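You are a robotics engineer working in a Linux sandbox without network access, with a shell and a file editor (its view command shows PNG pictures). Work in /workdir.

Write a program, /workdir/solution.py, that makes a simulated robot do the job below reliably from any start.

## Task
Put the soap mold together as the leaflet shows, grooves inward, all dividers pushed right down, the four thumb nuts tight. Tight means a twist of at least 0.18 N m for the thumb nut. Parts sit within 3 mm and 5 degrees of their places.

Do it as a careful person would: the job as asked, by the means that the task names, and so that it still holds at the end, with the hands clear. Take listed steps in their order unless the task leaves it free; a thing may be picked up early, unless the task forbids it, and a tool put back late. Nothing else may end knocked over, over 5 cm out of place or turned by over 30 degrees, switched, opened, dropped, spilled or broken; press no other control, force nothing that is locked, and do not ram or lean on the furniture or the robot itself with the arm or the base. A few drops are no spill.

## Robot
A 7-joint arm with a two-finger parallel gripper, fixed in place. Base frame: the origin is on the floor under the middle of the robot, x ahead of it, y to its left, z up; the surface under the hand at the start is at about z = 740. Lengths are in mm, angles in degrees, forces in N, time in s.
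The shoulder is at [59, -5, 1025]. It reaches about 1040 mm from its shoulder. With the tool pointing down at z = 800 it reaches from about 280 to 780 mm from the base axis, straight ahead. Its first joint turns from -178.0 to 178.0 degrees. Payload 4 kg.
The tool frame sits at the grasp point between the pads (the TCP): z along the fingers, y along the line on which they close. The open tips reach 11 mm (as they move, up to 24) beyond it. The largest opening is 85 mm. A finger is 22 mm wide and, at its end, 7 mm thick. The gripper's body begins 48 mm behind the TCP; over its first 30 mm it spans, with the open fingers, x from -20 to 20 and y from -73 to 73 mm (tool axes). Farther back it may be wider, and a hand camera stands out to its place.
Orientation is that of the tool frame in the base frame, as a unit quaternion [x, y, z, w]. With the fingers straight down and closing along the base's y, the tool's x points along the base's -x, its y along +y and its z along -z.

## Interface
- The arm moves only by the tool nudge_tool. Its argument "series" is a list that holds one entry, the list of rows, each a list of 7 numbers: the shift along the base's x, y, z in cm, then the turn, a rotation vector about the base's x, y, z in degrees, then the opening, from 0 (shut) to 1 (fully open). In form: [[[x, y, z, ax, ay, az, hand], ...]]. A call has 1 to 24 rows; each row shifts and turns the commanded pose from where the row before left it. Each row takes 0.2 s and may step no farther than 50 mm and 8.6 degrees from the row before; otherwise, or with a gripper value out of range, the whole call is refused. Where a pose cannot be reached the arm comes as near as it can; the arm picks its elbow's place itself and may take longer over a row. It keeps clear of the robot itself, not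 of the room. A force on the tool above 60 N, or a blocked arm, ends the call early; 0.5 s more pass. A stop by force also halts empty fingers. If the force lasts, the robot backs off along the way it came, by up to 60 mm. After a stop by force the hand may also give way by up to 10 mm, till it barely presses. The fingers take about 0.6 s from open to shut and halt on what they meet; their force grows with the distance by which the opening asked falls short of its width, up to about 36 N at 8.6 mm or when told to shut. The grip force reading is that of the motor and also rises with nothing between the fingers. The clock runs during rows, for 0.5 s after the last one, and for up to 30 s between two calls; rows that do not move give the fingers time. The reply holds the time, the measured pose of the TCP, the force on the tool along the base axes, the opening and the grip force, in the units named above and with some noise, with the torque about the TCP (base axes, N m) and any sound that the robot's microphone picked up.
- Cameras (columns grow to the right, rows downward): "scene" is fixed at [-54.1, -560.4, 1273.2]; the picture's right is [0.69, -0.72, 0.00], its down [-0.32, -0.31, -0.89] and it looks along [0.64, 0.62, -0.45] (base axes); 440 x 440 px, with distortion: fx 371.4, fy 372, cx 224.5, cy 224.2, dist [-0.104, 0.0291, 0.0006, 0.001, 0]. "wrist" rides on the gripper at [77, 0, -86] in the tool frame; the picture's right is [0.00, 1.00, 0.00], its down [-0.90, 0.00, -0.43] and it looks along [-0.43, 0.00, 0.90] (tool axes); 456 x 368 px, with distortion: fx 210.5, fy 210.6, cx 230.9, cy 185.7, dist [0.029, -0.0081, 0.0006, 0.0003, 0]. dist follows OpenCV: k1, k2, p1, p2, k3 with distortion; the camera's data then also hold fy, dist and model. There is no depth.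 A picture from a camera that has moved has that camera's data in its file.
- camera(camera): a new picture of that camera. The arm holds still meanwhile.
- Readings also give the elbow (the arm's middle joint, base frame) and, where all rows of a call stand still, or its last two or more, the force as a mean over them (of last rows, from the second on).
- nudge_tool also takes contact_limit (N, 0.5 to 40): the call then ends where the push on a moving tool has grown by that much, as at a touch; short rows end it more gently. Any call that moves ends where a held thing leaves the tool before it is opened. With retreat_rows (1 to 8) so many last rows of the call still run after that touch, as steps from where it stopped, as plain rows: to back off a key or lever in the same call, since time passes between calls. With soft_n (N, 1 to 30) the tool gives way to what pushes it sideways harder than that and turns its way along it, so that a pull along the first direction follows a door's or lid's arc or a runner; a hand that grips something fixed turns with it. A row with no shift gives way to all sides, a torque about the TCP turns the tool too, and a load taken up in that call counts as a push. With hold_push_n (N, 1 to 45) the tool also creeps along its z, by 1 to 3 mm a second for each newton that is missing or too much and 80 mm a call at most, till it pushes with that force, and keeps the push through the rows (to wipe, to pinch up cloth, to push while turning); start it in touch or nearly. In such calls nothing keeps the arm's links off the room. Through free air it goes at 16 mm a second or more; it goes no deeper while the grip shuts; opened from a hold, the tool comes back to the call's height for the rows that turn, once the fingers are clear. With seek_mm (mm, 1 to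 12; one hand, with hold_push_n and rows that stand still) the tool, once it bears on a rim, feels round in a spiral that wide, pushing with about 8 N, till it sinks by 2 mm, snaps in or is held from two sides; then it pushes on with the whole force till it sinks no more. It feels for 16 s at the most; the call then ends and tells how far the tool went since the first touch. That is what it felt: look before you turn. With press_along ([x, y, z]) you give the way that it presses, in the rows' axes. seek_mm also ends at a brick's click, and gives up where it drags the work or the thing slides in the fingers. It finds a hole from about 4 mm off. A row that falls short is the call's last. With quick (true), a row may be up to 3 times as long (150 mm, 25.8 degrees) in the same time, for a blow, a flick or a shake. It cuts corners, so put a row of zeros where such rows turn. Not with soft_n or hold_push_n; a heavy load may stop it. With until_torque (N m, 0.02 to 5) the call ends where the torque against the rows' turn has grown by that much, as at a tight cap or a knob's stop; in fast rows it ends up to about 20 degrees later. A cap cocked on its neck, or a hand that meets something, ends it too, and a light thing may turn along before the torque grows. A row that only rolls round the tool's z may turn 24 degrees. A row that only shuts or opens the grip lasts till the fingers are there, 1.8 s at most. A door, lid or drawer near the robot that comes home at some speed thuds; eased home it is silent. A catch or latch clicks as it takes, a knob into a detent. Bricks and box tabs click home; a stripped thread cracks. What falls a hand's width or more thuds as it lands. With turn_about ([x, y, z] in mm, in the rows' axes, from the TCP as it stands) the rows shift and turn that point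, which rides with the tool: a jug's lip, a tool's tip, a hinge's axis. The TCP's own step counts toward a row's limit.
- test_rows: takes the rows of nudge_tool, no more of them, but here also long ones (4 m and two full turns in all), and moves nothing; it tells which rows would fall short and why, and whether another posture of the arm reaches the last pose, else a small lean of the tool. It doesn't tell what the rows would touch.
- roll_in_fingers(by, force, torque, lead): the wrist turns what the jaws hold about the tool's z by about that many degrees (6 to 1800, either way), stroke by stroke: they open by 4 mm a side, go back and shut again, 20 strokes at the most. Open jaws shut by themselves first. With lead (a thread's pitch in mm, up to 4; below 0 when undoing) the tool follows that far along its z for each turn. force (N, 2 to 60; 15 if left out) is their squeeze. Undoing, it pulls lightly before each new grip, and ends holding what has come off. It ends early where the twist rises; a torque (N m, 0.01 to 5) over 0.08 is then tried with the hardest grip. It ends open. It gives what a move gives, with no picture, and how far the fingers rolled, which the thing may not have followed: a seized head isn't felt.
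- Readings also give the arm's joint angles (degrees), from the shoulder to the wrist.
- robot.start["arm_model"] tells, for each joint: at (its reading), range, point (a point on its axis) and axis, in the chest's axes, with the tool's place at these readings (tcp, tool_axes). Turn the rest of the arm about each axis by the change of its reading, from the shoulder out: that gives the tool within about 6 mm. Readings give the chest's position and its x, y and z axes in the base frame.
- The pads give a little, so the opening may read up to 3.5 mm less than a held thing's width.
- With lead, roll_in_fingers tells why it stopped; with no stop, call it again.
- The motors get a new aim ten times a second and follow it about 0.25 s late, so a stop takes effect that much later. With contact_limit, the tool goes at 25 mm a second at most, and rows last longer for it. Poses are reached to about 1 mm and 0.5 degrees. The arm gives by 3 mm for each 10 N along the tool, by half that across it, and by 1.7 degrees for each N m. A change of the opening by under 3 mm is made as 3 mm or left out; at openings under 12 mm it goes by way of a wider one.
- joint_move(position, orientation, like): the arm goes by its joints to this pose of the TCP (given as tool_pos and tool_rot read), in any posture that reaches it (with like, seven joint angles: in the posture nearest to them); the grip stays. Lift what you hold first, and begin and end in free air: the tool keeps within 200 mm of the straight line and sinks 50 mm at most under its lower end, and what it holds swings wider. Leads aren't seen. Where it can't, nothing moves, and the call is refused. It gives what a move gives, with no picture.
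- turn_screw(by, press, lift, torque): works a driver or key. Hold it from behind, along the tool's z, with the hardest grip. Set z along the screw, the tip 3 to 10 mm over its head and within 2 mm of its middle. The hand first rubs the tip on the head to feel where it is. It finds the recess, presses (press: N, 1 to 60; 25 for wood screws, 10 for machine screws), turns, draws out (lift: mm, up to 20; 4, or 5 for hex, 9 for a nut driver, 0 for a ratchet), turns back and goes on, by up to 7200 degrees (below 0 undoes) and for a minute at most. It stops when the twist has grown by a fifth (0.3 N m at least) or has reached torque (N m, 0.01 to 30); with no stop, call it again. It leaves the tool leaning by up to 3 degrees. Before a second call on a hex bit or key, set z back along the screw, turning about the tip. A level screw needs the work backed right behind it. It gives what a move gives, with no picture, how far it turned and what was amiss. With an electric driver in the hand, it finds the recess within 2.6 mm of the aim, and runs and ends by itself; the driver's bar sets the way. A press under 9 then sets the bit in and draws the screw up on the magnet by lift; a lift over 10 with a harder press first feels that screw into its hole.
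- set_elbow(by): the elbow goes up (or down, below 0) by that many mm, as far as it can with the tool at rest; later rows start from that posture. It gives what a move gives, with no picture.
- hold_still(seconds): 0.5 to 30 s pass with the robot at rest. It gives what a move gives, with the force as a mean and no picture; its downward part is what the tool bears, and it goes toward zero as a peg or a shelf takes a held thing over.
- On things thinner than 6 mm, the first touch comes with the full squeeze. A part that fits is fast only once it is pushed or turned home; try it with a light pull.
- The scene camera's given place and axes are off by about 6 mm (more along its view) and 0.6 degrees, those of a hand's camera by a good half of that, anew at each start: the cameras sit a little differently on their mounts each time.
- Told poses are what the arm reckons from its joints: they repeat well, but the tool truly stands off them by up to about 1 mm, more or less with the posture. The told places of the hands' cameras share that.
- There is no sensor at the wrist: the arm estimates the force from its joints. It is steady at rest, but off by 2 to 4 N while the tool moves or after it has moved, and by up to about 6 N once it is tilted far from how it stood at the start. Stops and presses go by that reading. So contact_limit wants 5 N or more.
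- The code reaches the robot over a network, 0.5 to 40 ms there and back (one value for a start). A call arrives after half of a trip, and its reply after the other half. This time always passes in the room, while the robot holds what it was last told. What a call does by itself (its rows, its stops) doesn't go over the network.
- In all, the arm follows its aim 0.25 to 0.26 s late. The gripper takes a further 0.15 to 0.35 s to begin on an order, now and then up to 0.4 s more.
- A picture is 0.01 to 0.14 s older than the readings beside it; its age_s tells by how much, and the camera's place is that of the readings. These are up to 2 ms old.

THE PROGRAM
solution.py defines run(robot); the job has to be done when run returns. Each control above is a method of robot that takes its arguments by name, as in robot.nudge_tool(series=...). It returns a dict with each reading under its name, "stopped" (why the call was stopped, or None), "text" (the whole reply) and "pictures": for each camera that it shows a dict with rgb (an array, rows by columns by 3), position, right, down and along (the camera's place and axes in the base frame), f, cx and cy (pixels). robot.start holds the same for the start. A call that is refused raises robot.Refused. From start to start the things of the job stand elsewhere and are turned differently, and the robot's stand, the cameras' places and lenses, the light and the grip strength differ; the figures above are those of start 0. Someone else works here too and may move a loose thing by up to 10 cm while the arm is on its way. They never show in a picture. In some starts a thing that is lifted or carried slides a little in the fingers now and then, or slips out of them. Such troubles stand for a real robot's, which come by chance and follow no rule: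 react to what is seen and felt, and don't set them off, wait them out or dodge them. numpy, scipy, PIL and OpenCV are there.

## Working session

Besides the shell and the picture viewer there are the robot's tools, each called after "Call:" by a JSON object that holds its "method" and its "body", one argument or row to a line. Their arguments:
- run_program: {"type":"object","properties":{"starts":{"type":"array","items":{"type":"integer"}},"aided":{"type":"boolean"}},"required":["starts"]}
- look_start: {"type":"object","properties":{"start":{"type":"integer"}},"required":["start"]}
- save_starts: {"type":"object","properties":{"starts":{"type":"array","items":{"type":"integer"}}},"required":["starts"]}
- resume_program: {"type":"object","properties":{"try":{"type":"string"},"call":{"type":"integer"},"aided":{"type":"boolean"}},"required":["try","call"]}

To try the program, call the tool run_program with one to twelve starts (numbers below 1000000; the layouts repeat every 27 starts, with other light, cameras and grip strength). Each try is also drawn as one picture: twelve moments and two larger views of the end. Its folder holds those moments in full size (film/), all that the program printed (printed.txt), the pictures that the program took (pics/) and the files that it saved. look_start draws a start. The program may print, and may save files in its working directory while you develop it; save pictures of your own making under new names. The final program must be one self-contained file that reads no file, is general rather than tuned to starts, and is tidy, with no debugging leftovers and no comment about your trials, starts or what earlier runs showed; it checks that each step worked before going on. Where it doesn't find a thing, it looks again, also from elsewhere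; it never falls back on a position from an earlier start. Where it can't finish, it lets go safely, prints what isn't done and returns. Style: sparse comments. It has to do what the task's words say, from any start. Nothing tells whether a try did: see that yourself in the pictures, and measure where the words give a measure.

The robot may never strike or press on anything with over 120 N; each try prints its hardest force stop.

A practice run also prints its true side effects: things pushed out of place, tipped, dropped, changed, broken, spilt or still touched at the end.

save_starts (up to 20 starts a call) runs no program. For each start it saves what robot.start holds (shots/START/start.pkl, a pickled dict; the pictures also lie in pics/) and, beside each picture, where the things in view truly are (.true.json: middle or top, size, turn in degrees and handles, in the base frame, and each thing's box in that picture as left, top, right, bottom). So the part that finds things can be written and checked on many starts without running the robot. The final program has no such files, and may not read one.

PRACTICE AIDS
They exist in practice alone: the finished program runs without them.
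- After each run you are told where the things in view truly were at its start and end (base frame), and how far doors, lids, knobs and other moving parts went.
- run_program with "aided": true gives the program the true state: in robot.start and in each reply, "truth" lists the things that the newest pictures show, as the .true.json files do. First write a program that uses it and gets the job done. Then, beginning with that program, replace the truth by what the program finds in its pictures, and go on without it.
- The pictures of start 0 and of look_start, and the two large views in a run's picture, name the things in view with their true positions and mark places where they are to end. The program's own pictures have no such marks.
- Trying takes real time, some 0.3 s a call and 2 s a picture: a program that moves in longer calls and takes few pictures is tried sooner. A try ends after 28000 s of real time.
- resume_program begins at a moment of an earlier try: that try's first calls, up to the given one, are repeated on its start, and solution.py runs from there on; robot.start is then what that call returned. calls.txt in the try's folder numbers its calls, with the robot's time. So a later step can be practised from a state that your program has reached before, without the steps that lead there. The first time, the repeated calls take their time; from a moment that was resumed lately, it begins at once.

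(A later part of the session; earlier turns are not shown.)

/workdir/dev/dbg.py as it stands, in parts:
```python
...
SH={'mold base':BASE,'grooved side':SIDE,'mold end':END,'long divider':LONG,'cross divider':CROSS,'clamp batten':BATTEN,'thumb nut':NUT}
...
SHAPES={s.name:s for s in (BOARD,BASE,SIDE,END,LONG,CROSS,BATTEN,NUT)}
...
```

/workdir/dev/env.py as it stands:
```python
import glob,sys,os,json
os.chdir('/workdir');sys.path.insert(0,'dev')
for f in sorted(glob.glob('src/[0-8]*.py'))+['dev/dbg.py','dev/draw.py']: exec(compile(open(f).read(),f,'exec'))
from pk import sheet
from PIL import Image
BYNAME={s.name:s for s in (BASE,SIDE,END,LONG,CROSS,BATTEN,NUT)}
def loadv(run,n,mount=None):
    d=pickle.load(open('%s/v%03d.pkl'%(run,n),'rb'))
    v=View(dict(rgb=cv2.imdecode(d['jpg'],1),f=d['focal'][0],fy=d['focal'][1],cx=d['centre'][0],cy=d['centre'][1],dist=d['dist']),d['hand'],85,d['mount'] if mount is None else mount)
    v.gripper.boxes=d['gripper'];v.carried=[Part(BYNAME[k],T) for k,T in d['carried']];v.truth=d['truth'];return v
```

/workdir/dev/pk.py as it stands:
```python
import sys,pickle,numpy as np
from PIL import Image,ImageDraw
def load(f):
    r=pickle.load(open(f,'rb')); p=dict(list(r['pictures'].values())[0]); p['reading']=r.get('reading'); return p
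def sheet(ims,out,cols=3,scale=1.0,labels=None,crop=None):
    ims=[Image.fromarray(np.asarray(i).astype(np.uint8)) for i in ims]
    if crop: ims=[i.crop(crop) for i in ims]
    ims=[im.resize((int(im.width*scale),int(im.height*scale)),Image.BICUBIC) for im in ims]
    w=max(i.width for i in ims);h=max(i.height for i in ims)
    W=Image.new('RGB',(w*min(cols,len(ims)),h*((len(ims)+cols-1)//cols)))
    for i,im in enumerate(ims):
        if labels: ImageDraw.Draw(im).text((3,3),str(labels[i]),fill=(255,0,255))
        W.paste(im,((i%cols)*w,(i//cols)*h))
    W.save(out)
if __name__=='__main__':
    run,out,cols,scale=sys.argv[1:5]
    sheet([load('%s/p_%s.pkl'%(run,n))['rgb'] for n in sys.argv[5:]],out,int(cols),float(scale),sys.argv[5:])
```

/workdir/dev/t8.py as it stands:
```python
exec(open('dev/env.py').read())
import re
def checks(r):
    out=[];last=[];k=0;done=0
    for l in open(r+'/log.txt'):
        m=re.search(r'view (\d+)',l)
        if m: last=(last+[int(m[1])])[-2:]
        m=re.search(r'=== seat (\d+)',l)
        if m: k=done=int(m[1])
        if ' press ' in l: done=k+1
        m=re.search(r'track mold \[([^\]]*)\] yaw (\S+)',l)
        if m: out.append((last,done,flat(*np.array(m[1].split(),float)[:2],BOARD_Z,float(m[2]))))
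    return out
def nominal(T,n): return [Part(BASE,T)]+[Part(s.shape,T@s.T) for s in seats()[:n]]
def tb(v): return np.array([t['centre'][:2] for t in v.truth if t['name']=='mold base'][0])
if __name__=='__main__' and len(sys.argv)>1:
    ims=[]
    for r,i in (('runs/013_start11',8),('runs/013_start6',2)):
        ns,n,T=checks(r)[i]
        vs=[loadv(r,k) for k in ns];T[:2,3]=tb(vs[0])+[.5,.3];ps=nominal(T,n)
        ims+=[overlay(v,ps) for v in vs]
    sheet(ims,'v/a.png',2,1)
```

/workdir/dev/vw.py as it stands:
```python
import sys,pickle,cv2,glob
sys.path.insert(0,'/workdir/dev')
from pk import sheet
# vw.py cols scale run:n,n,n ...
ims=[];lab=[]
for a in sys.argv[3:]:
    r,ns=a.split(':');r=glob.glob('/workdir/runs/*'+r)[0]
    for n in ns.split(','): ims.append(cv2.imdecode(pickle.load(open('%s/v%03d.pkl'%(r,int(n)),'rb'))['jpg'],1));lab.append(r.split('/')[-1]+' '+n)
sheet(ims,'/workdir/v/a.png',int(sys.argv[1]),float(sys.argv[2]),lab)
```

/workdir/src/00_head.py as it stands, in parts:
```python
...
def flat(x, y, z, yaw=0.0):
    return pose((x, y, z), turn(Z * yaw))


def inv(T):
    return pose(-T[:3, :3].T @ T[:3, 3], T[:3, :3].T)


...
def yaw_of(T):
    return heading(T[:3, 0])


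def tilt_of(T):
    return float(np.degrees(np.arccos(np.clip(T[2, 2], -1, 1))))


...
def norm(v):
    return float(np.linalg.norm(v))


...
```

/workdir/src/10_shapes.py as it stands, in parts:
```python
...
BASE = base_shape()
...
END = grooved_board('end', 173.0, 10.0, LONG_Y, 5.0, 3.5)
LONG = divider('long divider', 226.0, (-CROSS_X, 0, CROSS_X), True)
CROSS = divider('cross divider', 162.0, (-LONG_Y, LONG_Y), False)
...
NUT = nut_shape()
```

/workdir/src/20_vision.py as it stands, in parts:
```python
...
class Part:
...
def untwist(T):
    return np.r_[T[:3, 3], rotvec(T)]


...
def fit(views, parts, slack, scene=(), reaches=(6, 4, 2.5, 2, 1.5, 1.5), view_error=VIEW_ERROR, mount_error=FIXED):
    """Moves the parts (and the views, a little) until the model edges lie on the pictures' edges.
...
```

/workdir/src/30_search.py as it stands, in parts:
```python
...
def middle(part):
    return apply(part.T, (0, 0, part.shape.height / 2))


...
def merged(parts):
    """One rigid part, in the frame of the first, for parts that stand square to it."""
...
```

View /workdir/runs/013_start11/film.png

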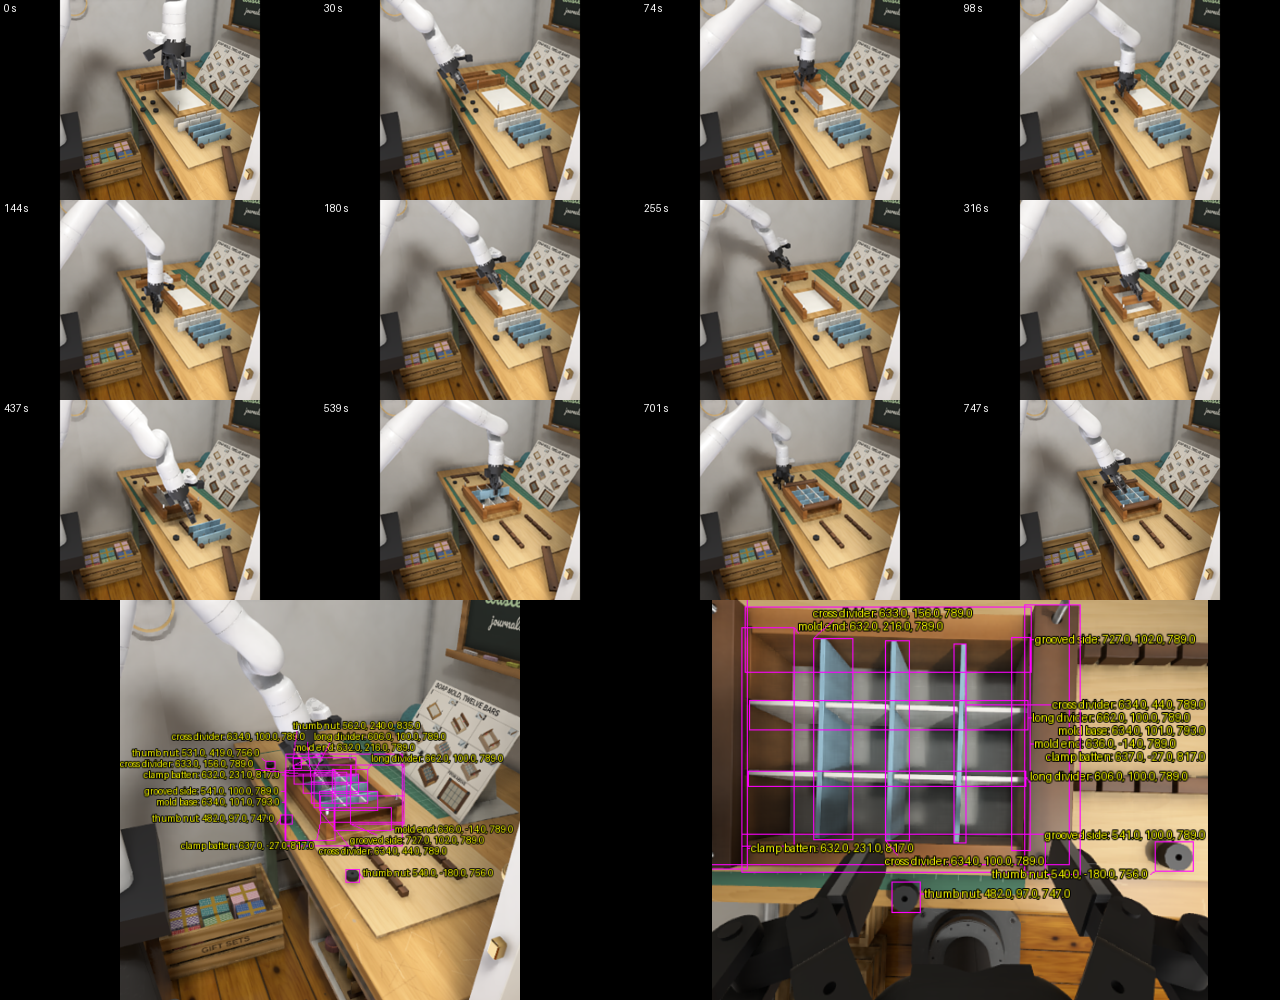

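```bash
cd /workdir; grep -v "view \|cand\|feel \|step \| rel " runs/013_start11/log.txt | sed -n '86,$p' | cut -c1-170 | grep -v "near \|above \|level \|found "
```

```text
 264   gripped [669.3 412.  786.5] err [-0.7   0.02 -0.18] [-0.08 -0.35  0.18] F [0.1, 0.2, 2.3] [0.18, -0.12, 0.07] w 10.1 44.1 
 264   grip adopt [-0.11  0.03  0.03 -0.   -0.    0.  ] sup 0.78/51
 268   hover [629.8 216.9 863.8] err [0.5  0.56 0.43] [-0.09  0.02  0.41] F [-0.4, -0.3, -0.6] [0.1, -0.04, -0.08] w 10.1 44.8 
 268   grip loose [-0.06 -0.15  0.17 -0.    0.01  0.07] sup 0.81/51
 268    true {'name': 'mold end', 'centre': [631.0, 217.0, 849.0], 'size': [173.0, 10.0, 45.0], 'yaw': -179.0, 'tilt': 0, 'foot_top_z': [826.0, 871.0]} mine [632.09 216.8
 268   stayed mold [634.1 100.4 749.1] yaw -88.78 rp [-0.  0.] sup 0.77/172 | true d [ 0.1 -0.6  0.1] yaw -89 tilt 0 moved [ 1.12  0.14  0.01 -0.    0.    0.03]
 273    settle [ 1.2   0.37 -0.03  0.02 -0.09 -0.43] F [-1.6  0.3  9.8]
 295   track mold [634.2 101.  749.2] yaw -88.85 rp [0.1 0.1] sup 0.75/1342 | true d [ 0.2 -0.   0.2] yaw -89 tilt 0 moved [ 0.54  0.22  0.15  0.07  0.05 -0.04]
 295 === seat 3 end call 209
 300   plan [ -3.4    0.    38.33   0.   -20.     0.  ] 26.0
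 306   at grasp [666.4 456.5 786.9] err [-0.94 -0.31 -0.58] [-0.16  0.05 -0.27] F [0.6, 1.0, 1.6] [0.07, -0.2, 0.16] w 26.5 0.2 
 307   gripped [666.3 456.5 787. ] err [-1.04 -0.31 -0.48] [-0.16  0.05 -0.27] F [0.4, 1.3, 1.6] [0.06, -0.15, 0.12] w 10.1 44.7 
 307   grip adopt [ 0.13 -0.15  0.04 -0.   -0.01  0.21] sup 0.88/59
 313   hover [631.6 -15.5 863.8] err [-0.15 -1.08 -0.04] [-0.14 -0.1  -0.23] F [0.0, 1.0, 0.3] [-0.03, -0.17, -0.1] w 10.1 44.9 
 313   grip loose [-0.16 -0.01  0.36 -0.02 -0.02  0.02] sup 0.89/61
 313    true {'name': 'mold end', 'centre': [635.0, -15.0, 848.0], 'size': [173.0, 10.0, 45.0], 'yaw': 0.0, 'tilt': 0, 'foot_top_z': [826.0, 871.0]} mine [636.23 -15.73 8
 313   stayed mold [634.7 101.4 749. ] yaw -88.91 rp [ 0. -0.] sup 0.88/188 | true d [0.7 0.4 0. ] yaw -89 tilt 0 moved [-0.33  0.41  0.01  0.   -0.   -0.05]
 317    settle [-0.54  0.41  0.22  0.02  0.21  0.21] F [-1.3  1.3 10.2]
 337   track mold [634.5 101.5 749.2] yaw -88.87 rp [0.1 0. ] sup 0.73/1569 | true d [0.4 0.5 0.2] yaw -89 tilt 0 moved [-0.46  0.2   0.12  0.05  0.01 -0.01]
 337 === seat 4 long divider call 243
 342   plan [ 0.    0.   36.16  0.    0.    0.  ] 20.0
 349   at grasp [679.3 -97.9 784.3] err [-0.92 -0.02 -0.5 ] [-0.1   0.1  -0.08] F [-0.1, 0.6, 2.3] [0.11, -0.09, 0.02] w 20.3 0.0 
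 350   gripped [679.4 -98.  784.5] err [-0.82 -0.12 -0.3 ] [-0.1   0.1  -0.08] F [0.0, 0.3, 2.3] [0.15, -0.08, -0.01] w 4.0 41.6 
 350   grip adopt [ 0.32  0.34  0.04 -0.    0.01 -0.12] sup 0.96/77
 355   hover [661.6  99.9 862.3] err [-0.37  0.04  0.45] [ 0.02 -0.08 -0.12] F [-0.3, 0.1, 0.7] [0.22, -0.22, 0.06] w 4.0 41.6 
 355   grip loose [-0.39 -0.28 -1.67 -0.07 -0.13  0.08] sup 0.87/78
 355    true {'name': 'long divider', 'centre': [661.0, 100.0, 849.0], 'size': [226.0, 4.0, 45.0], 'yaw': 91.0, 'tilt': 0, 'foot_top_z': [827.0, 872.0]} mine [661.29 101.
 355   stayed mold [633.6 101.4 749. ] yaw -88.94 rp [ 0. -0.] sup 0.66/311 | true d [-0.4  0.5  0. ] yaw -89 tilt 0 moved [ 0.04 -0.96  0.02  0.01 -0.03 -0.11]
 360    settle [-0.19  0.25  0.45  0.16  0.09  0.21] F [-2.2 -0.1  9.5]
 384   track mold [634.7 101.3 749.2] yaw -88.86 rp [-0.1  0. ] sup 0.77/1824 | true d [0.8 0.3 0.2] yaw -89 tilt 0 moved [ 0.16  0.22  0.16 -0.12  0.04 -0.03]
 384 === seat 5 long divider call 278
 390   plan [ 0.    0.   36.16  0.    0.    0.  ] 20.0
 396   at grasp [ 680.8 -136.3  784.3] err [-0.22 -0.29 -0.42] [-0.28  0.11 -0.03] F [-0.2, -0.6, 1.8] [0.11, -0.23, -0.02] w 20.0 0.0 
 398   gripped [ 680.6 -136.3  784.5] err [-0.42 -0.29 -0.22] [-0.28  0.11 -0.03] F [-0.4, -0.6, 1.7] [0.12, -0.23, 0.01] w 4.0 40.7 
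 398   grip adopt [-0.01  0.24  0.05 -0.02 -0.01 -0.14] sup 1.00/77
 403   hover [606.3 100.1 862.6] err [-0.19  0.16  0.73] [-0.28 -0.26  0.04] F [-0.6, -0.7, 1.4] [0.18, -0.16, 0.01] w 4.0 41.3 
 403   grip loose [-0.1  -0.17 -0.73 -0.06 -0.1   0.1 ] sup 0.92/77
 403    true {'name': 'long divider', 'centre': [606.0, 99.0, 849.0], 'size': [226.0, 4.0, 45.0], 'yaw': 91.0, 'tilt': 0, 'foot_top_z': [826.0, 872.0]} mine [606.21 100.3
 403   stayed mold [633.9 101.9 749. ] yaw -89.10 rp [ 0. -0.] sup 0.69/385 | true d [-0.2  1.   0. ] yaw -89 tilt 0 moved [-0.56 -0.98  0.02  0.02 -0.04 -0.2 ]
 408    settle [-0.26  0.12  0.37  0.34 -0.04 -0.04] F [-2.4 -0.2 12.9]
 431   track mold [635.1 101.2 749.2] yaw -88.81 rp [-0.1  0. ] sup 0.66/1989 | true d [1.2 0.2 0.2] yaw -89 tilt 0 moved [ 0.17  0.2   0.16 -0.14  0.    0.1 ]
 431 === seat 6 cross divider call 312
 436   plan [ 0.    0.   36.16  0.    0.    0.  ] 20.0
 442   at grasp [ 680.6 -174.6  784.8] err [-0.71 -0.46 -0.14] [-0.04  0.1   0.  ] F [0.9, -0.2, 2.9] [0.23, -0.03, 0.02] w 20.3 0.1 
 444   gripped [ 680.5 -174.6  784.9] err [-0.81 -0.46 -0.04] [-0.04  0.1   0.  ] F [0.7, 0.0, 2.9] [0.27, -0.08, -0.01] w 4.0 40.9 
 444   grip adopt [-0.08  0.12 -0.01 -0.03 -0.   -0.14] sup 0.94/69
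 448   hover [634.5  99.2 861.8] err [-0.12 -0.64 -0.32] [0.2  0.24 0.41] F [-0.4, 0.4, 0.3] [0.19, -0.27, 0.01] w 4.0 40.9 
 448   grip loose [ 0.15  0.52 -1.67 -0.01  0.13 -0.59] sup 0.83/54
 448    true {'name': 'cross divider', 'centre': [634.0, 100.0, 848.0], 'size': [162.0, 4.0, 45.0], 'yaw': 1.0, 'tilt': 0, 'foot_top_z': [825.0, 871.0]} mine [635.08  99.
 448   stayed mold [635.8 101.4 749. ] yaw -88.90 rp [ 0. -0.] sup 0.79/448 | true d [1.8 0.4 0. ] yaw -89 tilt 0 moved [-0.13 -0.18  0.02  0.01 -0.01  0.01]
 452    settle [-0.53 -0.24  0.32 -0.32 -0.12 -0.29] F [-0.3 -0.3 10.2]
 473   track mold [636.1 101.3 749.1] yaw -88.97 rp [-0.  0.] sup 0.78/2094 | true d [2.2 0.3 0.1] yaw -89 tilt 0 moved [-0.03  0.12  0.14 -0.04  0.04 -0.07]
 473 === seat 7 cross divider call 346
 478   plan [ 0.    0.   36.16  0.    0.    0.  ] 20.0
 485   at grasp [ 681.3 -212.8  784.4] err [-0.72 -0.68 -0.32] [ 0.11  0.01 -0.32] F [0.2, -0.1, 2.0] [0.21, -0.09, -0.01] w 20.3 0.1 
 486   gripped [ 681.2 -212.6  784.4] err [-0.82 -0.48 -0.32] [ 0.11  0.01 -0.32] F [0.1, 0.2, 1.9] [0.26, -0.07, 0.02] w 4.0 40.5 
 486   grip adopt [-0.17  0.14 -0.01 -0.03 -0.   -0.14] sup 0.94/69
 491   hover [633.3 155.8 861.9] err [-0.62 -0.02  0.05] [ 0.09 -0.12 -0.03] F [-0.1, 0.0, 1.5] [0.17, -0.16, -0.03] w 4.0 40.7 
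 491   grip loose [ 0.18  0.52 -1.97 -0.01  0.13 -0.57] sup 0.79/61
 491    true {'name': 'cross divider', 'centre': [633.0, 156.0, 849.0], 'size': [162.0, 4.0, 45.0], 'yaw': 1.0, 'tilt': 0, 'foot_top_z': [826.0, 871.0]} mine [634.03 156.
 491   stayed mold [635.5 101.2 749. ] yaw -88.92 rp [0. 0.] sup 0.69/485 | true d [1.5 0.2 0. ] yaw -89 tilt 0 moved [ 0.27 -0.16  0.03  0.01  0.    0.09]
 495    settle [-0.49  0.2   0.35 -0.2   0.01  0.03] F [ 0.4 -0.2  9.3]
 518   track mold [635.7 101.4 749.1] yaw -89.07 rp [ 0.2 -0. ] sup 0.80/2207 | true d [1.6 0.5 0.1] yaw -89 tilt 0 moved [ 0.03  0.01  0.07  0.15 -0.04 -0.06]
 518 === seat 8 cross divider call 380
 524   plan [ 0.    0.   36.16  0.    0.    0.  ] 20.0
 530   at grasp [ 682.1 -249.4  785.1] err [-0.27  0.66  0.34] [-0.18 -0.12 -0.21] F [-1.1, -1.1, 1.7] [0.34, -0.3, 0.2] w 20.3 0.1 
 531   gripped [ 681.9 -249.7  784.8] err [-0.47  0.36  0.04] [-0.3  -0.12  0.02] F [-1.1, -2.1, 1.2] [0.36, -0.27, 0.12] w 4.0 41.0 
 531   grip adopt [ 0.11  0.23 -0.   -0.02  0.01 -0.07] sup 0.98/70
 536   hover [635.   44.  862.9] err [-0.88  0.17  0.7 ] [-0.14  0.13 -0.25] F [0.3, 0.0, 0.8] [0.23, -0.16, -0.11] w 4.0 40.9 
 536   grip loose [ 0.1   0.41 -0.78  0.01  0.09 -0.6 ] sup 0.83/60
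 536    true {'name': 'cross divider', 'centre': [635.0, 44.0, 850.0], 'size': [162.0, 4.0, 45.0], 'yaw': 0.0, 'tilt': 0, 'foot_top_z': [827.0, 872.0]} mine [635.5   44.1
 536   stayed mold [635.6 101.3 749. ] yaw -88.91 rp [-0. -0.] sup 0.72/551 | true d [1.6 0.3 0. ] yaw -89 tilt 0 moved [-0.02 -0.21  0.02 -0.   -0.01  0.1 ]
 540    settle [-0.92 -0.58  0.6   0.14 -0.01  0.25] F [-1.  -0.2  9.9]
 561   track mold [635.6 101.3 749. ] yaw -88.97 rp [0.  0.1] sup 0.79/2279 | true d [1.6 0.3 0. ] yaw -89 tilt 0 moved [-0.06 -0.2   0.04  0.04  0.05  0.04]
 561 === seat 9 batten call 414
 568   plan [ -7.12   0.    25.32   0.   -20.     0.  ] 50.0
 573   at grasp [625.4 516.3 772.9] err [-1.4  -1.2  -0.83] [-0.02 -0.18  0.1 ] F [-0.2, 0.6, 2.9] [0.03, -0.15, 0.07] w 50.4 0.2 
 575   gripped [625.  516.7 775.1] err [-1.8  -0.8   1.37] [-0.13 -0.29  0.08] F [-0.7, -1.0, 5.9] [0.06, 0.16, 0.25] w 34.0 45.1 
 575   grip adopt [ 0.51 -0.06 -0.06  0.    0.02  0.24] sup 0.91/63
 579   hover [622.1 230.4 876.3] err [-1.99 -0.56 -1.46] [-0.03 -0.08  0.07] F [0.4, 0.3, 0.1] [0.3, -0.25, -0.09] w 34.0 44.4 
 579   grip loose [-0.7   0.67  1.94  0.    0.48 -0.38] sup 0.96/63
 579    true {'name': 'clamp batten', 'centre': [630.0, 230.0, 855.0], 'size': [34.0, 204.0, 10.0], 'yaw': -89.0, 'tilt': 0, 'foot_top_z': [850.0, 861.0]} mine [631.56 23
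 579   stayed mold [635.6 101.1 749. ] yaw -89.03 rp [-0.  0.] sup 0.82/303 | true d [1.6 0.  0. ] yaw -89 tilt 0 moved [ 0.47 -0.1   0.02 -0.02  0.03  0.  ]
 583    settle [0.67 0.66 0.61 0.24 0.3  0.08] F [-1.6 -1.1 10.1]
 622   track mold [636.  101.6 749.1] yaw -89.05 rp [ 0.1 -0. ] sup 0.80/2300 | true d [2.  0.6 0.1] yaw -89 tilt 0 moved [-0.08  0.31  0.08  0.05 -0.01 -0.02]
 622 === seat 10 batten call 462
 629 RETRY the batten cannot be reached
 633 RETRY the batten cannot be reached
 638 RETRY the batten cannot be reached
 642   plan [-43.92   0.    24.92  61.56  -0.   169.14] 50.0
 651   at grasp [ 634.9 -434.7  770.1] err [-0.09  0.18  0.39] [ 0.25 -0.02  0.29] F [-2.4, -0.1, -0.7] [0.1, -0.12, -0.01] w 50.4 0.0 
 653   gripped [ 634.9 -434.7  769.9] err [-0.09  0.18  0.19] [0.25 0.11 0.15] F [-2.2, -0.5, -0.5] [0.15, -0.13, -0.04] w 34.0 44.7 
 653   grip adopt [-0.07 -0.29 -0.03 -0.   -0.01 -0.06] sup 0.85/39
 662   hover [681.  -27.9 876.5] err [-0.49 -0.43  0.35] [ 0.01 -0.03  0.01] F [-0.6, 0.2, 1.0] [0.07, -0.05, -0.03] w 34.0 45.0 
 662   grip loose [-0.59 -0.12 -1.93 -0.   -0.1  -0.09] sup 0.88/39
 662    true {'name': 'clamp batten', 'centre': [637.0, -29.0, 855.0], 'size': [34.0, 204.0, 10.0], 'yaw': 91.0, 'tilt': 2, 'foot_top_z': [849.0, 861.0]} mine [637.31 -28
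 662   stayed mold [635.4 102.5 749. ] yaw -89.07 rp [-0.  0.] sup 0.87/153 | true d [1.4 1.4 0. ] yaw -89 tilt 0 moved [-0.89 -0.34  0.02 -0.    0.01  0.02]
 666    settle [ 0.65 -0.86 -0.85 -0.14 -0.39 -0.08] F [-2.4 -0.3  8.9]
 688   track mold [635.7 101.7 749.1] yaw -89.02 rp [-0. -0.] sup 0.86/2121 | true d [1.7 0.7 0.1] yaw -89 tilt 0 moved [-0.11 -0.06  0.04 -0.03 -0.01  0.07]
 688 === seat 11 nut call 515
 701   at grasp [552.5 301.1 775.1] err [-0.29  0.97  0.86] [-0.01 -0.    0.04] F [-1.0, -1.0, 0.9] [0.2, -0.28, -0.04] w 42.5 0.1 
 702   gripped [552.5 301.1 775.1] err [-0.29  0.97  0.86] [-0.01 -0.    0.04] F [-1.1, -1.0, 1.0] [0.21, -0.28, -0.04] w 28.1 45.0 
 702   grip adopt [-0.1   0.26  0.04  0.   -0.    0.  ] sup 0.38/49
 709   hover [541.5 230.2 877.8] err [-0.63  1.01  0.59] [-0.08 -0.08  0.15] F [-0.3, -0.4, 0.5] [0.3, -0.13, -0.05] w 28.1 45.4 
 709   grip loose [-0.99  1.04 -0.68 -0.   -0.22  0.  ] sup 0.63/51
 709    true {'name': 'thumb nut', 'centre': [541.0, 231.0, 859.0], 'size': [28.0, 28.0, 15.0], 'yaw': 136.0, 'tilt': 0, 'foot_top_z': [851.0, 867.0]} mine [540.91 230.53
 709   stayed mold [635.1 100.  749. ] yaw -89.12 rp [0. 0.] sup 0.79/435 | true d [ 1.1 -1.  -0. ] yaw -89 tilt 0 moved [ 1.65 -0.61  0.02  0.    0.03 -0.1 ]
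 713   over stud [540.5 231.2 865.8] err [-1.1  0.9 -0.4] [-0.02  0.12 -0.13] F [-0.6, -0.6, 1.4] [0.29, -0.37, -0.22] w 28.1 44.7 
 713   nut z 17.586349579512216 call 529
 714   nut down [540.5 231.1 864. ] err [-1.1  0.8 -0.2] [-0.    0.    0.09] F [-0.2, -0.3, 1.6] [0.31, -0.15, -0.24] w 28.1 44.7 
 715   nut down [540.8 231.2 863.3] err [-0.8  0.9  1.1] [-0.    0.    0.09] F [-0.7, -0.4, 4.1] [0.25, -0.08, -0.19] w 28.1 44.7 
 716   nut down [540.8 231.2 863.3] err [-0.8  0.9  3.1] [-0.    0.    0.09] F [-1.5, -1.0, 7.7] [0.23, -0.05, -0.19] w 28.1 44.5 
 716   nut {'name': 'thumb nut', 'centre': [539.0, 231.0, 845.0], 'size': [28.0, 28.0, 15.0], 'yaw': -112.0, 'tilt': 0, 'foot_top_z': [837.0, 852.0]}
 739    STOP the grip shut on nothing
 739   roll ['time_s: 739.6', 'tool_pos: [540.5, 228.8, 861.2]', 'tool_rot: [0.994, 0.113, -0.003, 0.001]', 'contact_force: [-0.4, -1.3, 0.4]', 'mean force: [-0.4, -1.22,
 739   nut {'name': 'thumb nut', 'centre': [562.0, 240.0, 835.0], 'size': [28.0, 28.0, 15.0], 'yaw': 50.0, 'tilt': 90, 'foot_top_z': [817.0, 853.0]}
 746   track mold [635.9 101.6 749. ] yaw -89.06 rp [-0.  0.] sup 0.81/2301 | true d [ 1.9  0.6 -0. ] yaw -89 tilt 0 moved [ 0.07  0.21  0.02 -0.02  0.01 -0.04]
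 746 RETRY enough
 746 TROUBLE enough
```

```bash
cd /workdir; cat > dev/t9.py <<'E'
exec(open('dev/t8.py').read())
import copy
def firstjob(r):
    d=pickle.load(open(r+'/job_0.pkl','rb'))
    return Part(BASE,d['base'][1]),[Part(SHAPES[x[0]],x[1]) for x in d['loose']],d['mount']
for r in ['runs/013_start%d'%i for i in (11,6,4,19)]:
    base,loose,m0=firstjob(r)
    m=m0.copy()
    vs=[loadv(r,k,m) for k in range(1,15)]
    ps=[base];sl=[(5,5,.2,.05,.05,2)]
    for p in loose:
        if tilt_of(p.T)<2.5 and abs(p.T[2,3]-749)<2 and p.shape is not NUT:
            p.T=flat(*middle(p)[:2],749,yaw_of(p.T));ps.append(p);sl.append((3,3,.3,.5 if p.shape in(LONG,CROSS,END) else .05,.05,1))
    fit(vs,ps,sl,loose,reaches=(3,2,1.5,1.5),mount_error=(4,4,4,.5,.5,.5))
    print(r,'mount change',untwist(inv(m0)@m))
    print('  parts',np.array([(middle(p)-min([np.array(t['centre']) for v in vs for t in v.truth if SH.get(t['name']) is p.shape],key=lambda c:norm(c-middle(p))))[:2] for p in ps]).T)
    for name,mm in (('old',m0),('new',m)):
        out=[];out2=[]
        for ns,n,T in checks(r):
            for o,f in ((out,lambda T:merged(nominal(T,n))),):
                ws=[loadv(r,k,mm.copy()) for k in ns];p=f(T)
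                fit(ws,[p],(5,5,.1,.05,.05,2),reaches=(4,2.5,1.5,1.5))
                o.append(p.T[:2,3]-tb(ws[0]))
        print('  ',name,np.round(np.array(out).T,1))
E
time python3 dev/t9.py
```

```text
runs/013_start11 mount change [ 0.38  0.52  0.1   0.14 -0.01 -0.13]
  parts [[ 0.79  1.1   1.21  0.6   0.29  0.15  0.49  1.18  1.33  0.57]
 [ 0.07  0.08 -0.11  0.39  0.47 -0.9  -1.02 -1.02 -1.25 -1.12]]
   old [[ 1.5  1.2 -0.6 -0.4 -0.2 -0.2  0.1  1.6  1.5  1.2  0.3  0.5  0.5  0.7]
 [ 0.1  0.1  0.5  0.8 -0.2  0.3 -0.1 -0.5 -0.4 -0.5 -0.7 -0.4  0.1  0.4]]
   new [[ 1.5  1.2 -0.6 -0.4 -0.2 -0.2  0.1  1.6  1.5  1.2  0.3  0.5  0.5  0.6]
 [-0.1 -0.1  0.3  0.5 -0.3  0.1 -0.3 -0.4 -0.5 -0.7 -0.9 -0.6 -0.1  0.2]]
runs/013_start6 mount change [-0.71  0.21  0.17  0.13  0.18 -0.07]
  parts [[ 0.37  0.75  0.69  0.45  0.48  0.46  0.4   1.07  1.21  1.32]
 [ 0.94  1.62  1.55  2.07  2.1   0.19  0.18 -0.04 -0.16 -0.22]]
   old [[ 0.2  0.2 -1.2 -1.5  0.1  0.1 -0.8 -0.9 -0.1  0.1 -0.3 -1.6 -1.4 -1.4 -1. ]
 [ 0.8  0.5  0.3  0.1 -0.4 -0.8 -0.6 -0.8  1.5  0.8  0.6  1.1  1.3  1.5  1.3]]
   new [[ 0.5  0.5 -0.9 -1.   0.4  0.4 -0.6 -0.6  0.4  0.4 -0.1 -1.3 -1.2 -1.1 -0.7]
 [ 0.9  0.7  0.4  0.1 -0.3 -0.6 -0.5 -0.8  1.6  1.   0.6  1.2  1.5  1.7  1.5]]
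runs/013_start4 mount change [-0.65  0.03 -0.4   0.08  0.18 -0.16]
  parts [[ 0.38  0.28  0.3   0.31  0.17  0.1   0.2   0.17  0.14  0.59]
 [-0.15  0.5   0.28  0.85  0.76 -0.7  -0.56 -0.75 -0.91 -1.14]]
   old [[ 0.4  0.4  0.5  1. ]
 [-0.7 -0.3 -0.9 -0.9]]
   new [[ 0.7  0.7  0.8  1.5]
 [-0.6 -0.3 -0.8 -0.9]]
runs/013_start19 mount change [ 0.32  0.43  0.18  0.16  0.   -0.2 ]
  parts [[ 0.63  0.41  0.47  0.44  0.38  0.06  0.15  0.75  0.58 -0.01  0.61]
 [-0.38  0.37  0.21  0.72  0.81 -0.94 -0.81 -1.18 -1.01 -1.22  1.02]]
   old [[ 0.5  1.   1.3  0.5]
 [ 0.  -0.1 -0.  -0.1]]
   new [[ 0.9  1.2  1.5  0.9]
 [-0.1 -0.4 -0.2 -0.1]]
real	0m54.802s
user	1m29.923s
sys	0m3.357s
```

```bash
cd /workdir; grep -v "cand\| rel " runs/013_start19/log.txt | sed -n '/=== seat 2/,$p' | cut -c1-230 | head -50; grep -h "grip loose\|settle" runs/013_start19/log.txt runs/012_start19/log.txt| cut -c1-120; tail -5 runs/012_start19/log.txt | cut -c1-200
```

```text
 195 === seat 2 end call 137
 198       view 31 call 139
 200       view 32 call 141
 200   near end [565.3 406.1 749.4] yaw 179.84 rp [-0.  -0.3] sup 0.84/314 | true d [0.4 0.1 0.9] yaw 180 tilt 0
 200   level end [565.4 406.2 749. ] yaw 179.82 rp [-0. -0.] sup 0.84/315 | true d [0.4 0.1 0.5] yaw 180 tilt 0 True
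 200   plan [  0.     0.    35.95   0.     0.   180.  ] 26.0
 203       view 33 call 143
 203   above end [566.  406.2 749.2] yaw 179.63 rp [ 0.  -0.1] sup 0.95/111 | true d [1.  0.2 0.7] yaw 180 tilt 0
 203   found end [566.  406.1 749.2] yaw 179.69 rp [-0. -0.] sup 0.86/424 | true d [1.  0.1 0.7] yaw 180 tilt 0
 207   at grasp [565.8 405.9 784.5] err [-0.23 -0.24 -0.69] [ 0.11 -0.01  0.08] F [-0.8, 0.6, 2.2] [-0.2, -0.3, 0.19] w 26.0 0.0 
 208   gripped [565.8 405.9 784.7] err [-0.23 -0.24 -0.49] [-0.01 -0.01  0.08] F [-1.2, 0.9, 2.1] [-0.24, -0.35, 0.18] w 10.0 30.6 
 208       view 34 call 147
 208   grip adopt [-0.11 -0.03  0.02  0.   -0.    0.15] sup 0.85/44
 212   hover [599.3 210.5 861. ] err [-0.39 -0.35 -0.42] [0.11 0.01 0.13] F [0.9, 1.2, 0.2] [-0.2, 0.16, -0.09] w 10.0 31.2 
 212       view 35 call 150
 212   grip loose [ 0.11 -1.    1.01  0.01  0.04 -0.27] sup 0.50/49
 212    true {'name': 'mold end', 'centre': [599.0, 210.0, 821.0], 'size': [173.0, 10.0, 45.0], 'yaw': 180.0, 'tilt': 1, 'foot_top_z': [797.0, 845.0]} mine [599.63 210.6  825.55]
 212   stayed mold [600.1  95.7 749. ] yaw -89.67 rp [-0.  0.] sup 0.83/144 | true d [ 1.1 -0.3 -0. ] yaw -90 tilt 0 moved [-0.02 -0.14  0.01 -0.    0.   -0.01]
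 215    settle [-0.52  9.05 -7.44  0.92 -0.33 -0.71] F [2.1 3.2 2.2]
 219     feel 45.0 1 [0 0] lag [ 0.1  -0.68] F [-1.1 -1.8  0.8]
 220     feel 45.0 0 [0 0] lag [-0.89 -0.9 ] F [-1.5 -2.2  1. ]
 221     step 39.0 lag [0.41 0.4 ] F [-0.1 -2.9  2.5]
 222     step 36.0 lag [-0.09 -0.1 ] F [ 0.5 -3.6  3.3]
 223     step 33.0 lag [0.71 0.7 ] F [-0.4 -3.   3.1]
 226     sink (0, 0) level 19.9 lag [0. 0.] F [0.1 2.3 1.9] True
 228     sink (0, 0.6) level 19.8 lag [0. 0.] F [-0.4  0.3  1.5] True
 231     sink (0, -0.6) level 19.8 lag [0. 0.] F [0.  0.1 0.6] True
 233     sink (0.7, 0) level 19.7 lag [0. 0.] F [ 0.5 -0.1  3.9] True
 235     sink (-0.7, 0) level 19.7 lag [0. 0.] F [ 0.8 -0.1  2.2] True
 238     sink (0, 1.2) level 19.6 lag [0. 0.] F [-0.4 -1.5  1.7] True
 240     sink (0, -1.2) level 19.8 lag [0. 0.] F [ 0.3 -2.2  0.1] True
 243     sink (0.7, 0.9) level 19.6 lag [0. 0.] F [ 0.5 -0.7 -0.3] True
 245     sink (-0.7, -0.9) level 19.7 lag [0. 0.] F [0.1 0.9 0.1] True
 248     sink (0.7, -0.9) level 19.6 lag [0. 0.] F [ 1.9 -1.1  0.7] True
 250     sink (-0.7, 0.9) level 19.5 lag [0. 0.] F [-0.3  1.9  0.9] True
 253     sink (0, 1.8) level 19.3 lag [0. 0.] F [-0.3  1.1  1.2] True
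 255     sink (0, -1.8) level 19.5 lag [0. 0.] F [-1.2  0.2  0.9] True
 258     sink (1.4, 0.3) level 19.4 lag [0. 0.] F [0.6 2.  0.4] True
 260     sink (-1.4, -0.3) level 19.1 lag [0. 0.] F [-1.   2.3  2.3] True
 260       view 36 call 192
 260    FAILED {'name': 'mold end', 'centre': [600.0, 212.0, 790.0], 'size': [173.0, 10.0, 45.0], 'yaw': 180.0, 'tilt': 0, 'foot_top_z': [767.0, 812.0]} mine [600.88 211.44 786.07]
 264       view 37 call 195
 265       view 38 call 197
 265   track mold [599.1  96.  749. ] yaw -90.07 rp [-0.1  0.1] sup 0.78/1514 | true d [ 0.2 -0.1 -0. ] yaw -90 tilt 0 moved [-0.24 -1.15  0.   -0.06  0.09 -0.41]
 268   hover [599.4 211.1 869.6] err [ 0.26 -0.48  0.54] [ 0.34 -0.23  0.48] F [0.5, 3.1, 0.4] [-0.36, -0.06, 0.14] w 10.0 30.7 
 268       view 39 call 199
 268   grip loose [-0.03 -0.87 -3.12  0.01 -0.03 -0.39] sup 0.49/54
 268    true {'name': 'mold end', 'centre': [599.0, 211.0, 825.0], 'size': [173.0, 10.0, 45.0], 'yaw': -180.0, 'tilt': 1, 'foot_top_z': [802.0, 848.0]} mine [599.95 211.39 826.57]
 268   stayed mold [598.8  94.9 749.1] yaw -90.20 rp [-0.  0.] sup 0.82/168 | true d [-0.2 -1.1  0.1] yaw -90 tilt 0 moved [ 0.93 -0.28  0.03 -0.01  0.01 -0.05]
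 271    settle [ 0.89 -0.28 -7.24  0.34  0.   -0.48] F [0.4 0.5 1.9]
  69   grip loose [-0.06  0.28 -0.16 -0.06  0.14  0.13] sup 0.87/59
  73    settle [-0.53 -0.11  0.39  0.    0.2   0.34] F [-2.7  0.1  9.6]
 101   grip loose [-0.74  0.3  -2.91  0.02 -0.82 -0.04] sup 0.74/62
 105    settle [ 0.46 -0.17  0.18 -0.08 -0.24 -0.39] F [-3.2 -0.9 11.6]
 155   grip loose [ 0.26 -0.08 -0.33  0.   -0.12 -0.01] sup 0.90/55
 159    settle [-0.05 -0.27  0.5   0.08 -0.1   0.24] F [-1.   2.1  7.8]
 212   grip loose [ 0.11 -1.    1.01  0.01  0.04 -0.27] sup 0.50/49
 215    settle [-0.52  9.05 -7.44  0.92 -0.33 -0.71] F [2.1 3.2 2.2]
 268   grip loose [-0.03 -0.87 -3.12  0.01 -0.03 -0.39] sup 0.49/54
 271    settle [ 0.89 -0.28 -7.24  0.34  0.   -0.48] F [0.4 0.5 1.9]
  63   grip loose [ 0.05  0.1   0.06 -0.06 -0.01  0.02] sup 0.91/59
 111   grip loose [ 0.38 -0.06 -0.64 -0.   -0.44 -0.03] sup 0.89/57
 120   grip loose [ 0.37 -0.13 -0.63  0.01 -0.43 -0.01] sup 0.87/57
 179   grip loose [ 0.09 -0.39  0.57  0.   -0.29 -0.34] sup 0.72/45
 224   grip loose [-0.27 -0.15  0.12 -0.    0.    0.02] sup 0.78/40
 263   grip loose [-2.35  0.05  4.1  -0.01  3.49 -0.16] sup 0.87/37
 310    sink (-1.4, -0.3) level 25.7 lag [0. 0.] F [-0.6  2.9 -1.9] True
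 312    sink (0, 2.4) level 25.6 lag [0. 0.] F [1.5 3.  1.4] True
 315    sink (0, -2.4) level 25.7 lag [0. 0.] F [-0.4  3.  -0.2] True
 315       view 49 call 238
 315 TROUBLE the long divider does not go down
```

```bash
cd /workdir; for s in 4 6; do echo == $s; grep -h "gripped\|grip loose\|settle\|===\|FAILED\|RETRY\|TROUBLE" runs/013_start$s/log.txt | sed 's/err .*F \[[^]]*\] \[[^]]*\]//' | cut -c1-110; done
```

```text
== 4
  37 === seat 0 side call 24
  57   gripped [549.2 396.  783.5]  w 20.0 24.5 
  63   grip loose [-0.3   0.12 -0.87 -0.01  0.28 -0.19] sup 0.67/85
  67    settle [-0.42  0.65  0.5  -0.07  0.09  0.06] F [-2.4 -1.6 11.9]
  97 === seat 1 side call 65
 111   gripped [550.6 450.8 784.1]  w 20.0 24.8 
 116   grip loose [ 0.12 -0.1  -0.28 -0.02  0.05  0.03] sup 0.78/87
 120    settle [-0.04 -0.46  0.94  0.02  0.07  0.39] F [-4.7 -2.2  8.8]
 148 === seat 2 end call 105
 161   gripped [514.7 506.3 784.1]  w 10.1 24.5 
 165   grip loose [-0.19 -0.   -0.21 -0.    0.08 -0.58] sup 0.84/45
 169    settle [ 0.89  0.42  0.05 -0.27 -0.56 -0.25] F [-2.4 -2.5  9.7]
 190 === seat 3 end call 139
 203   gripped [512.9 550.3 786.1]  w 10.1 24.6 
 208   grip loose [-0.15 -1.27 -0.47  0.   -0.09  0.75] sup 0.83/51
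 212    settle [ 0.37  0.72  0.11 -0.07  0.    0.26] F [-3.6 -0.8  9.1]
 261    FAILED {'name': 'mold end', 'centre': [562.0, 64.0, 815.0], 'size': [173.0, 10.0, 45.0], 'yaw': 4.0, '
 269   grip loose [ 0.08 -0.89 -2.85  0.01  0.02  0.34] sup 0.58/51
 272 RETRY the end meets nothing at its seat
 272 TROUBLE the end meets nothing at its seat
== 6
  39 === seat 0 side call 24
  60   gripped [657.8 393.2 785.7]  w 20.0 22.4 
  65   grip loose [ 0.06  0.09 -0.04 -0.04  0.08  0.07] sup 0.92/75
  70    settle [ 0.13 -0.    0.64 -0.08 -0.03  0.08] F [-2.2 -1.4 10.5]
  99 === seat 1 side call 64
 134   gripped [657.1 448.3 784.8]  w 20.0 22.7 
 139   grip loose [-0.16  0.04  0.93  0.   -0.02 -0.02] sup 0.96/74
 148   grip loose [-0.13  0.01  0.79  0.   -0.07 -0.01] sup 1.00/74
 152    settle [-0.63  0.21  1.04  0.2  -0.03  0.05] F [ 0.2 -0.2  7.5]
 181 === seat 2 end call 125
 194   gripped [622.2 503.  786.3]  w 10.0 22.9 
 198   grip loose [-0.   -0.19  0.01  0.    0.06 -0.05] sup 0.92/49
 202    settle [ 0.45 -0.15  0.29  0.07 -0.07 -0.23] F [-1.  -0.4  8.7]
 223 === seat 3 end call 159
 237   gripped [619.7 548.  787. ]  w 10.0 23.4 
 242   grip loose [-0.45  0.19  1.08 -0.02 -0.03 -0.13] sup 0.89/59
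 246    settle [-0.58  0.03  0.34 -0.06  0.24  0.18] F [-2.2 -1.2  9.4]
 266 === seat 4 long divider call 193
 278   gripped [624.2  -6.8 784.2]  w 4.0 19.8 
 283   grip loose [ 0.13  0.1   0.59 -0.    0.04 -0.08] sup 0.98/47
 288    settle [-0.09  0.37  0.68  0.49  0.01  0.13] F [1.5 1.9 7.1]
 311 === seat 5 long divider call 227
 323   gripped [623.7 -44.4 783. ]  w 4.0 19.2 
 329   grip loose [ 0.58 -0.08 -0.27 -0.    0.1   0.02] sup 0.88/47
 333    settle [-0.26 -0.16  1.51  0.08  0.12  0.16] F [-1.7 -0.3 10.5]
 346    FAILED {'name': 'long divider', 'centre': [564.0, 193.0, 824.0], 'size': [226.0, 4.0, 45.0], 'yaw': 91
 357   grip loose [-0.68 -0.2  -3.43  0.   -0.02  0.01] sup 0.90/47
 361    settle [ 0.34 -0.61  0.16 -0.16 -0.08 -0.37] F [-1.5 -1.5 10.7]
 387 === seat 6 cross divider call 284
 400   gripped [625.1 -82.2 783.5]  w 4.0 19.1 
 404   grip loose [ 0.1   0.04 -3.08 -0.    0.06 -0.21] sup 0.83/30
 409    settle [-1.51 -0.54  0.88 -0.11  0.26 -0.07] F [0.3 1.2 8.2]
 429 === seat 7 cross divider call 318
 442   gripped [ 624.6 -120.6  784.7]  w 4.0 19.1 
 447   grip loose [ 0.36 -0.14 -0.22  0.    0.04  0.27] sup 0.90/31
 451    settle [-0.14  0.24  0.84 -0.    0.12  0.38] F [0.6 0.1 8. ]
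 471 === seat 8 cross divider call 352
 484   gripped [ 623.7 -158.1  784.8]  w 4.0 19.3 
 489   grip loose [-0.06 -0.1   2.94 -0.   -0.08  0.09] sup 0.88/31
 493    settle [ 0.39 -0.04  0.53 -0.23  0.08 -0.37] F [0.  1.1 8.4]
 514 === seat 9 batten call 386
 527   gripped [523.1 641.1 773.3]  w 34.0 22.8 
 532   grip loose [ 0.86 -0.19 -1.79  0.01 -0.27  0.16] sup 0.96/63
 536    settle [ 0.44  0.24  1.03 -0.03  0.24  0.2 ] F [ 0.9 -2.2  9.4]
 594 === seat 10 batten call 447
 609   gripped [ 664.6 -306.5  768.4]  w 34.0 22.7 
 613   grip loose [ 0.41 -0.14 -1.72  0.01  0.18 -0.08] sup 0.85/63
 617    settle [ 0.39 -0.5   0.07  0.46 -0.04 -0.2 ] F [ 1.2 -1.4  6.3]
 645 === seat 11 nut call 488
 651 RETRY a nut cannot be reached
 656 RETRY the nut is not where it was
 664 RETRY the arm was stopped on its way
 668 RETRY the nut is not where it was
 668 TROUBLE the nut is not where it was
```

```bash
cd /workdir; grep -n "view" runs/013_start11/log.txt | sed -n '1,200p' | awk '{print $2":"$4}' | tr '\n' ' '; python3 dev/vw.py 3 1 013_start11:71,72,37,44,53,67
```

```text
6:1 11:2 15:3 19:4 23:5 25:6 27:7 29:8 31:9 33:10 35:11 36:12 48:13 50:14 53:15 57:16 63:17 106:18 108:19 111:20 112:21 115:22 120:23 133:24 135:25 137:26 143:27 156:28 158:29 161:30 165:31 177:32 179:33 198:34 200:35 202:36 204:37 207:38 212:39 218:40 249:41 251:42 254:43 256:44 259:45 264:46 268:47 293:48 295:49 299:50 300:51 303:52 307:53 313:54 335:55 337:56 340:57 342:58 345:59 350:60 355:61 383:62 384:63 388:64 390:65 393:66 398:67 403:68 429:69 431:70 435:71 436:72 439:73 444:74 448:75 471:76 473:77 477:78 478:79 481:80 486:81 491:82 516:83 518:84 522:85 524:86 527:87 531:88 536:89 560:90 561:91 566:92 568:93 570:94 575:95 579:96 620:97 622:98 626:99 629:100 631:101 633:102 636:103 638:104 640:105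 642:106 648:107 653:108 662:109 686:110 688:111 691:112 693:113 696:114 702:115 709:116 716:117 739:118 744:119 746:120 
```

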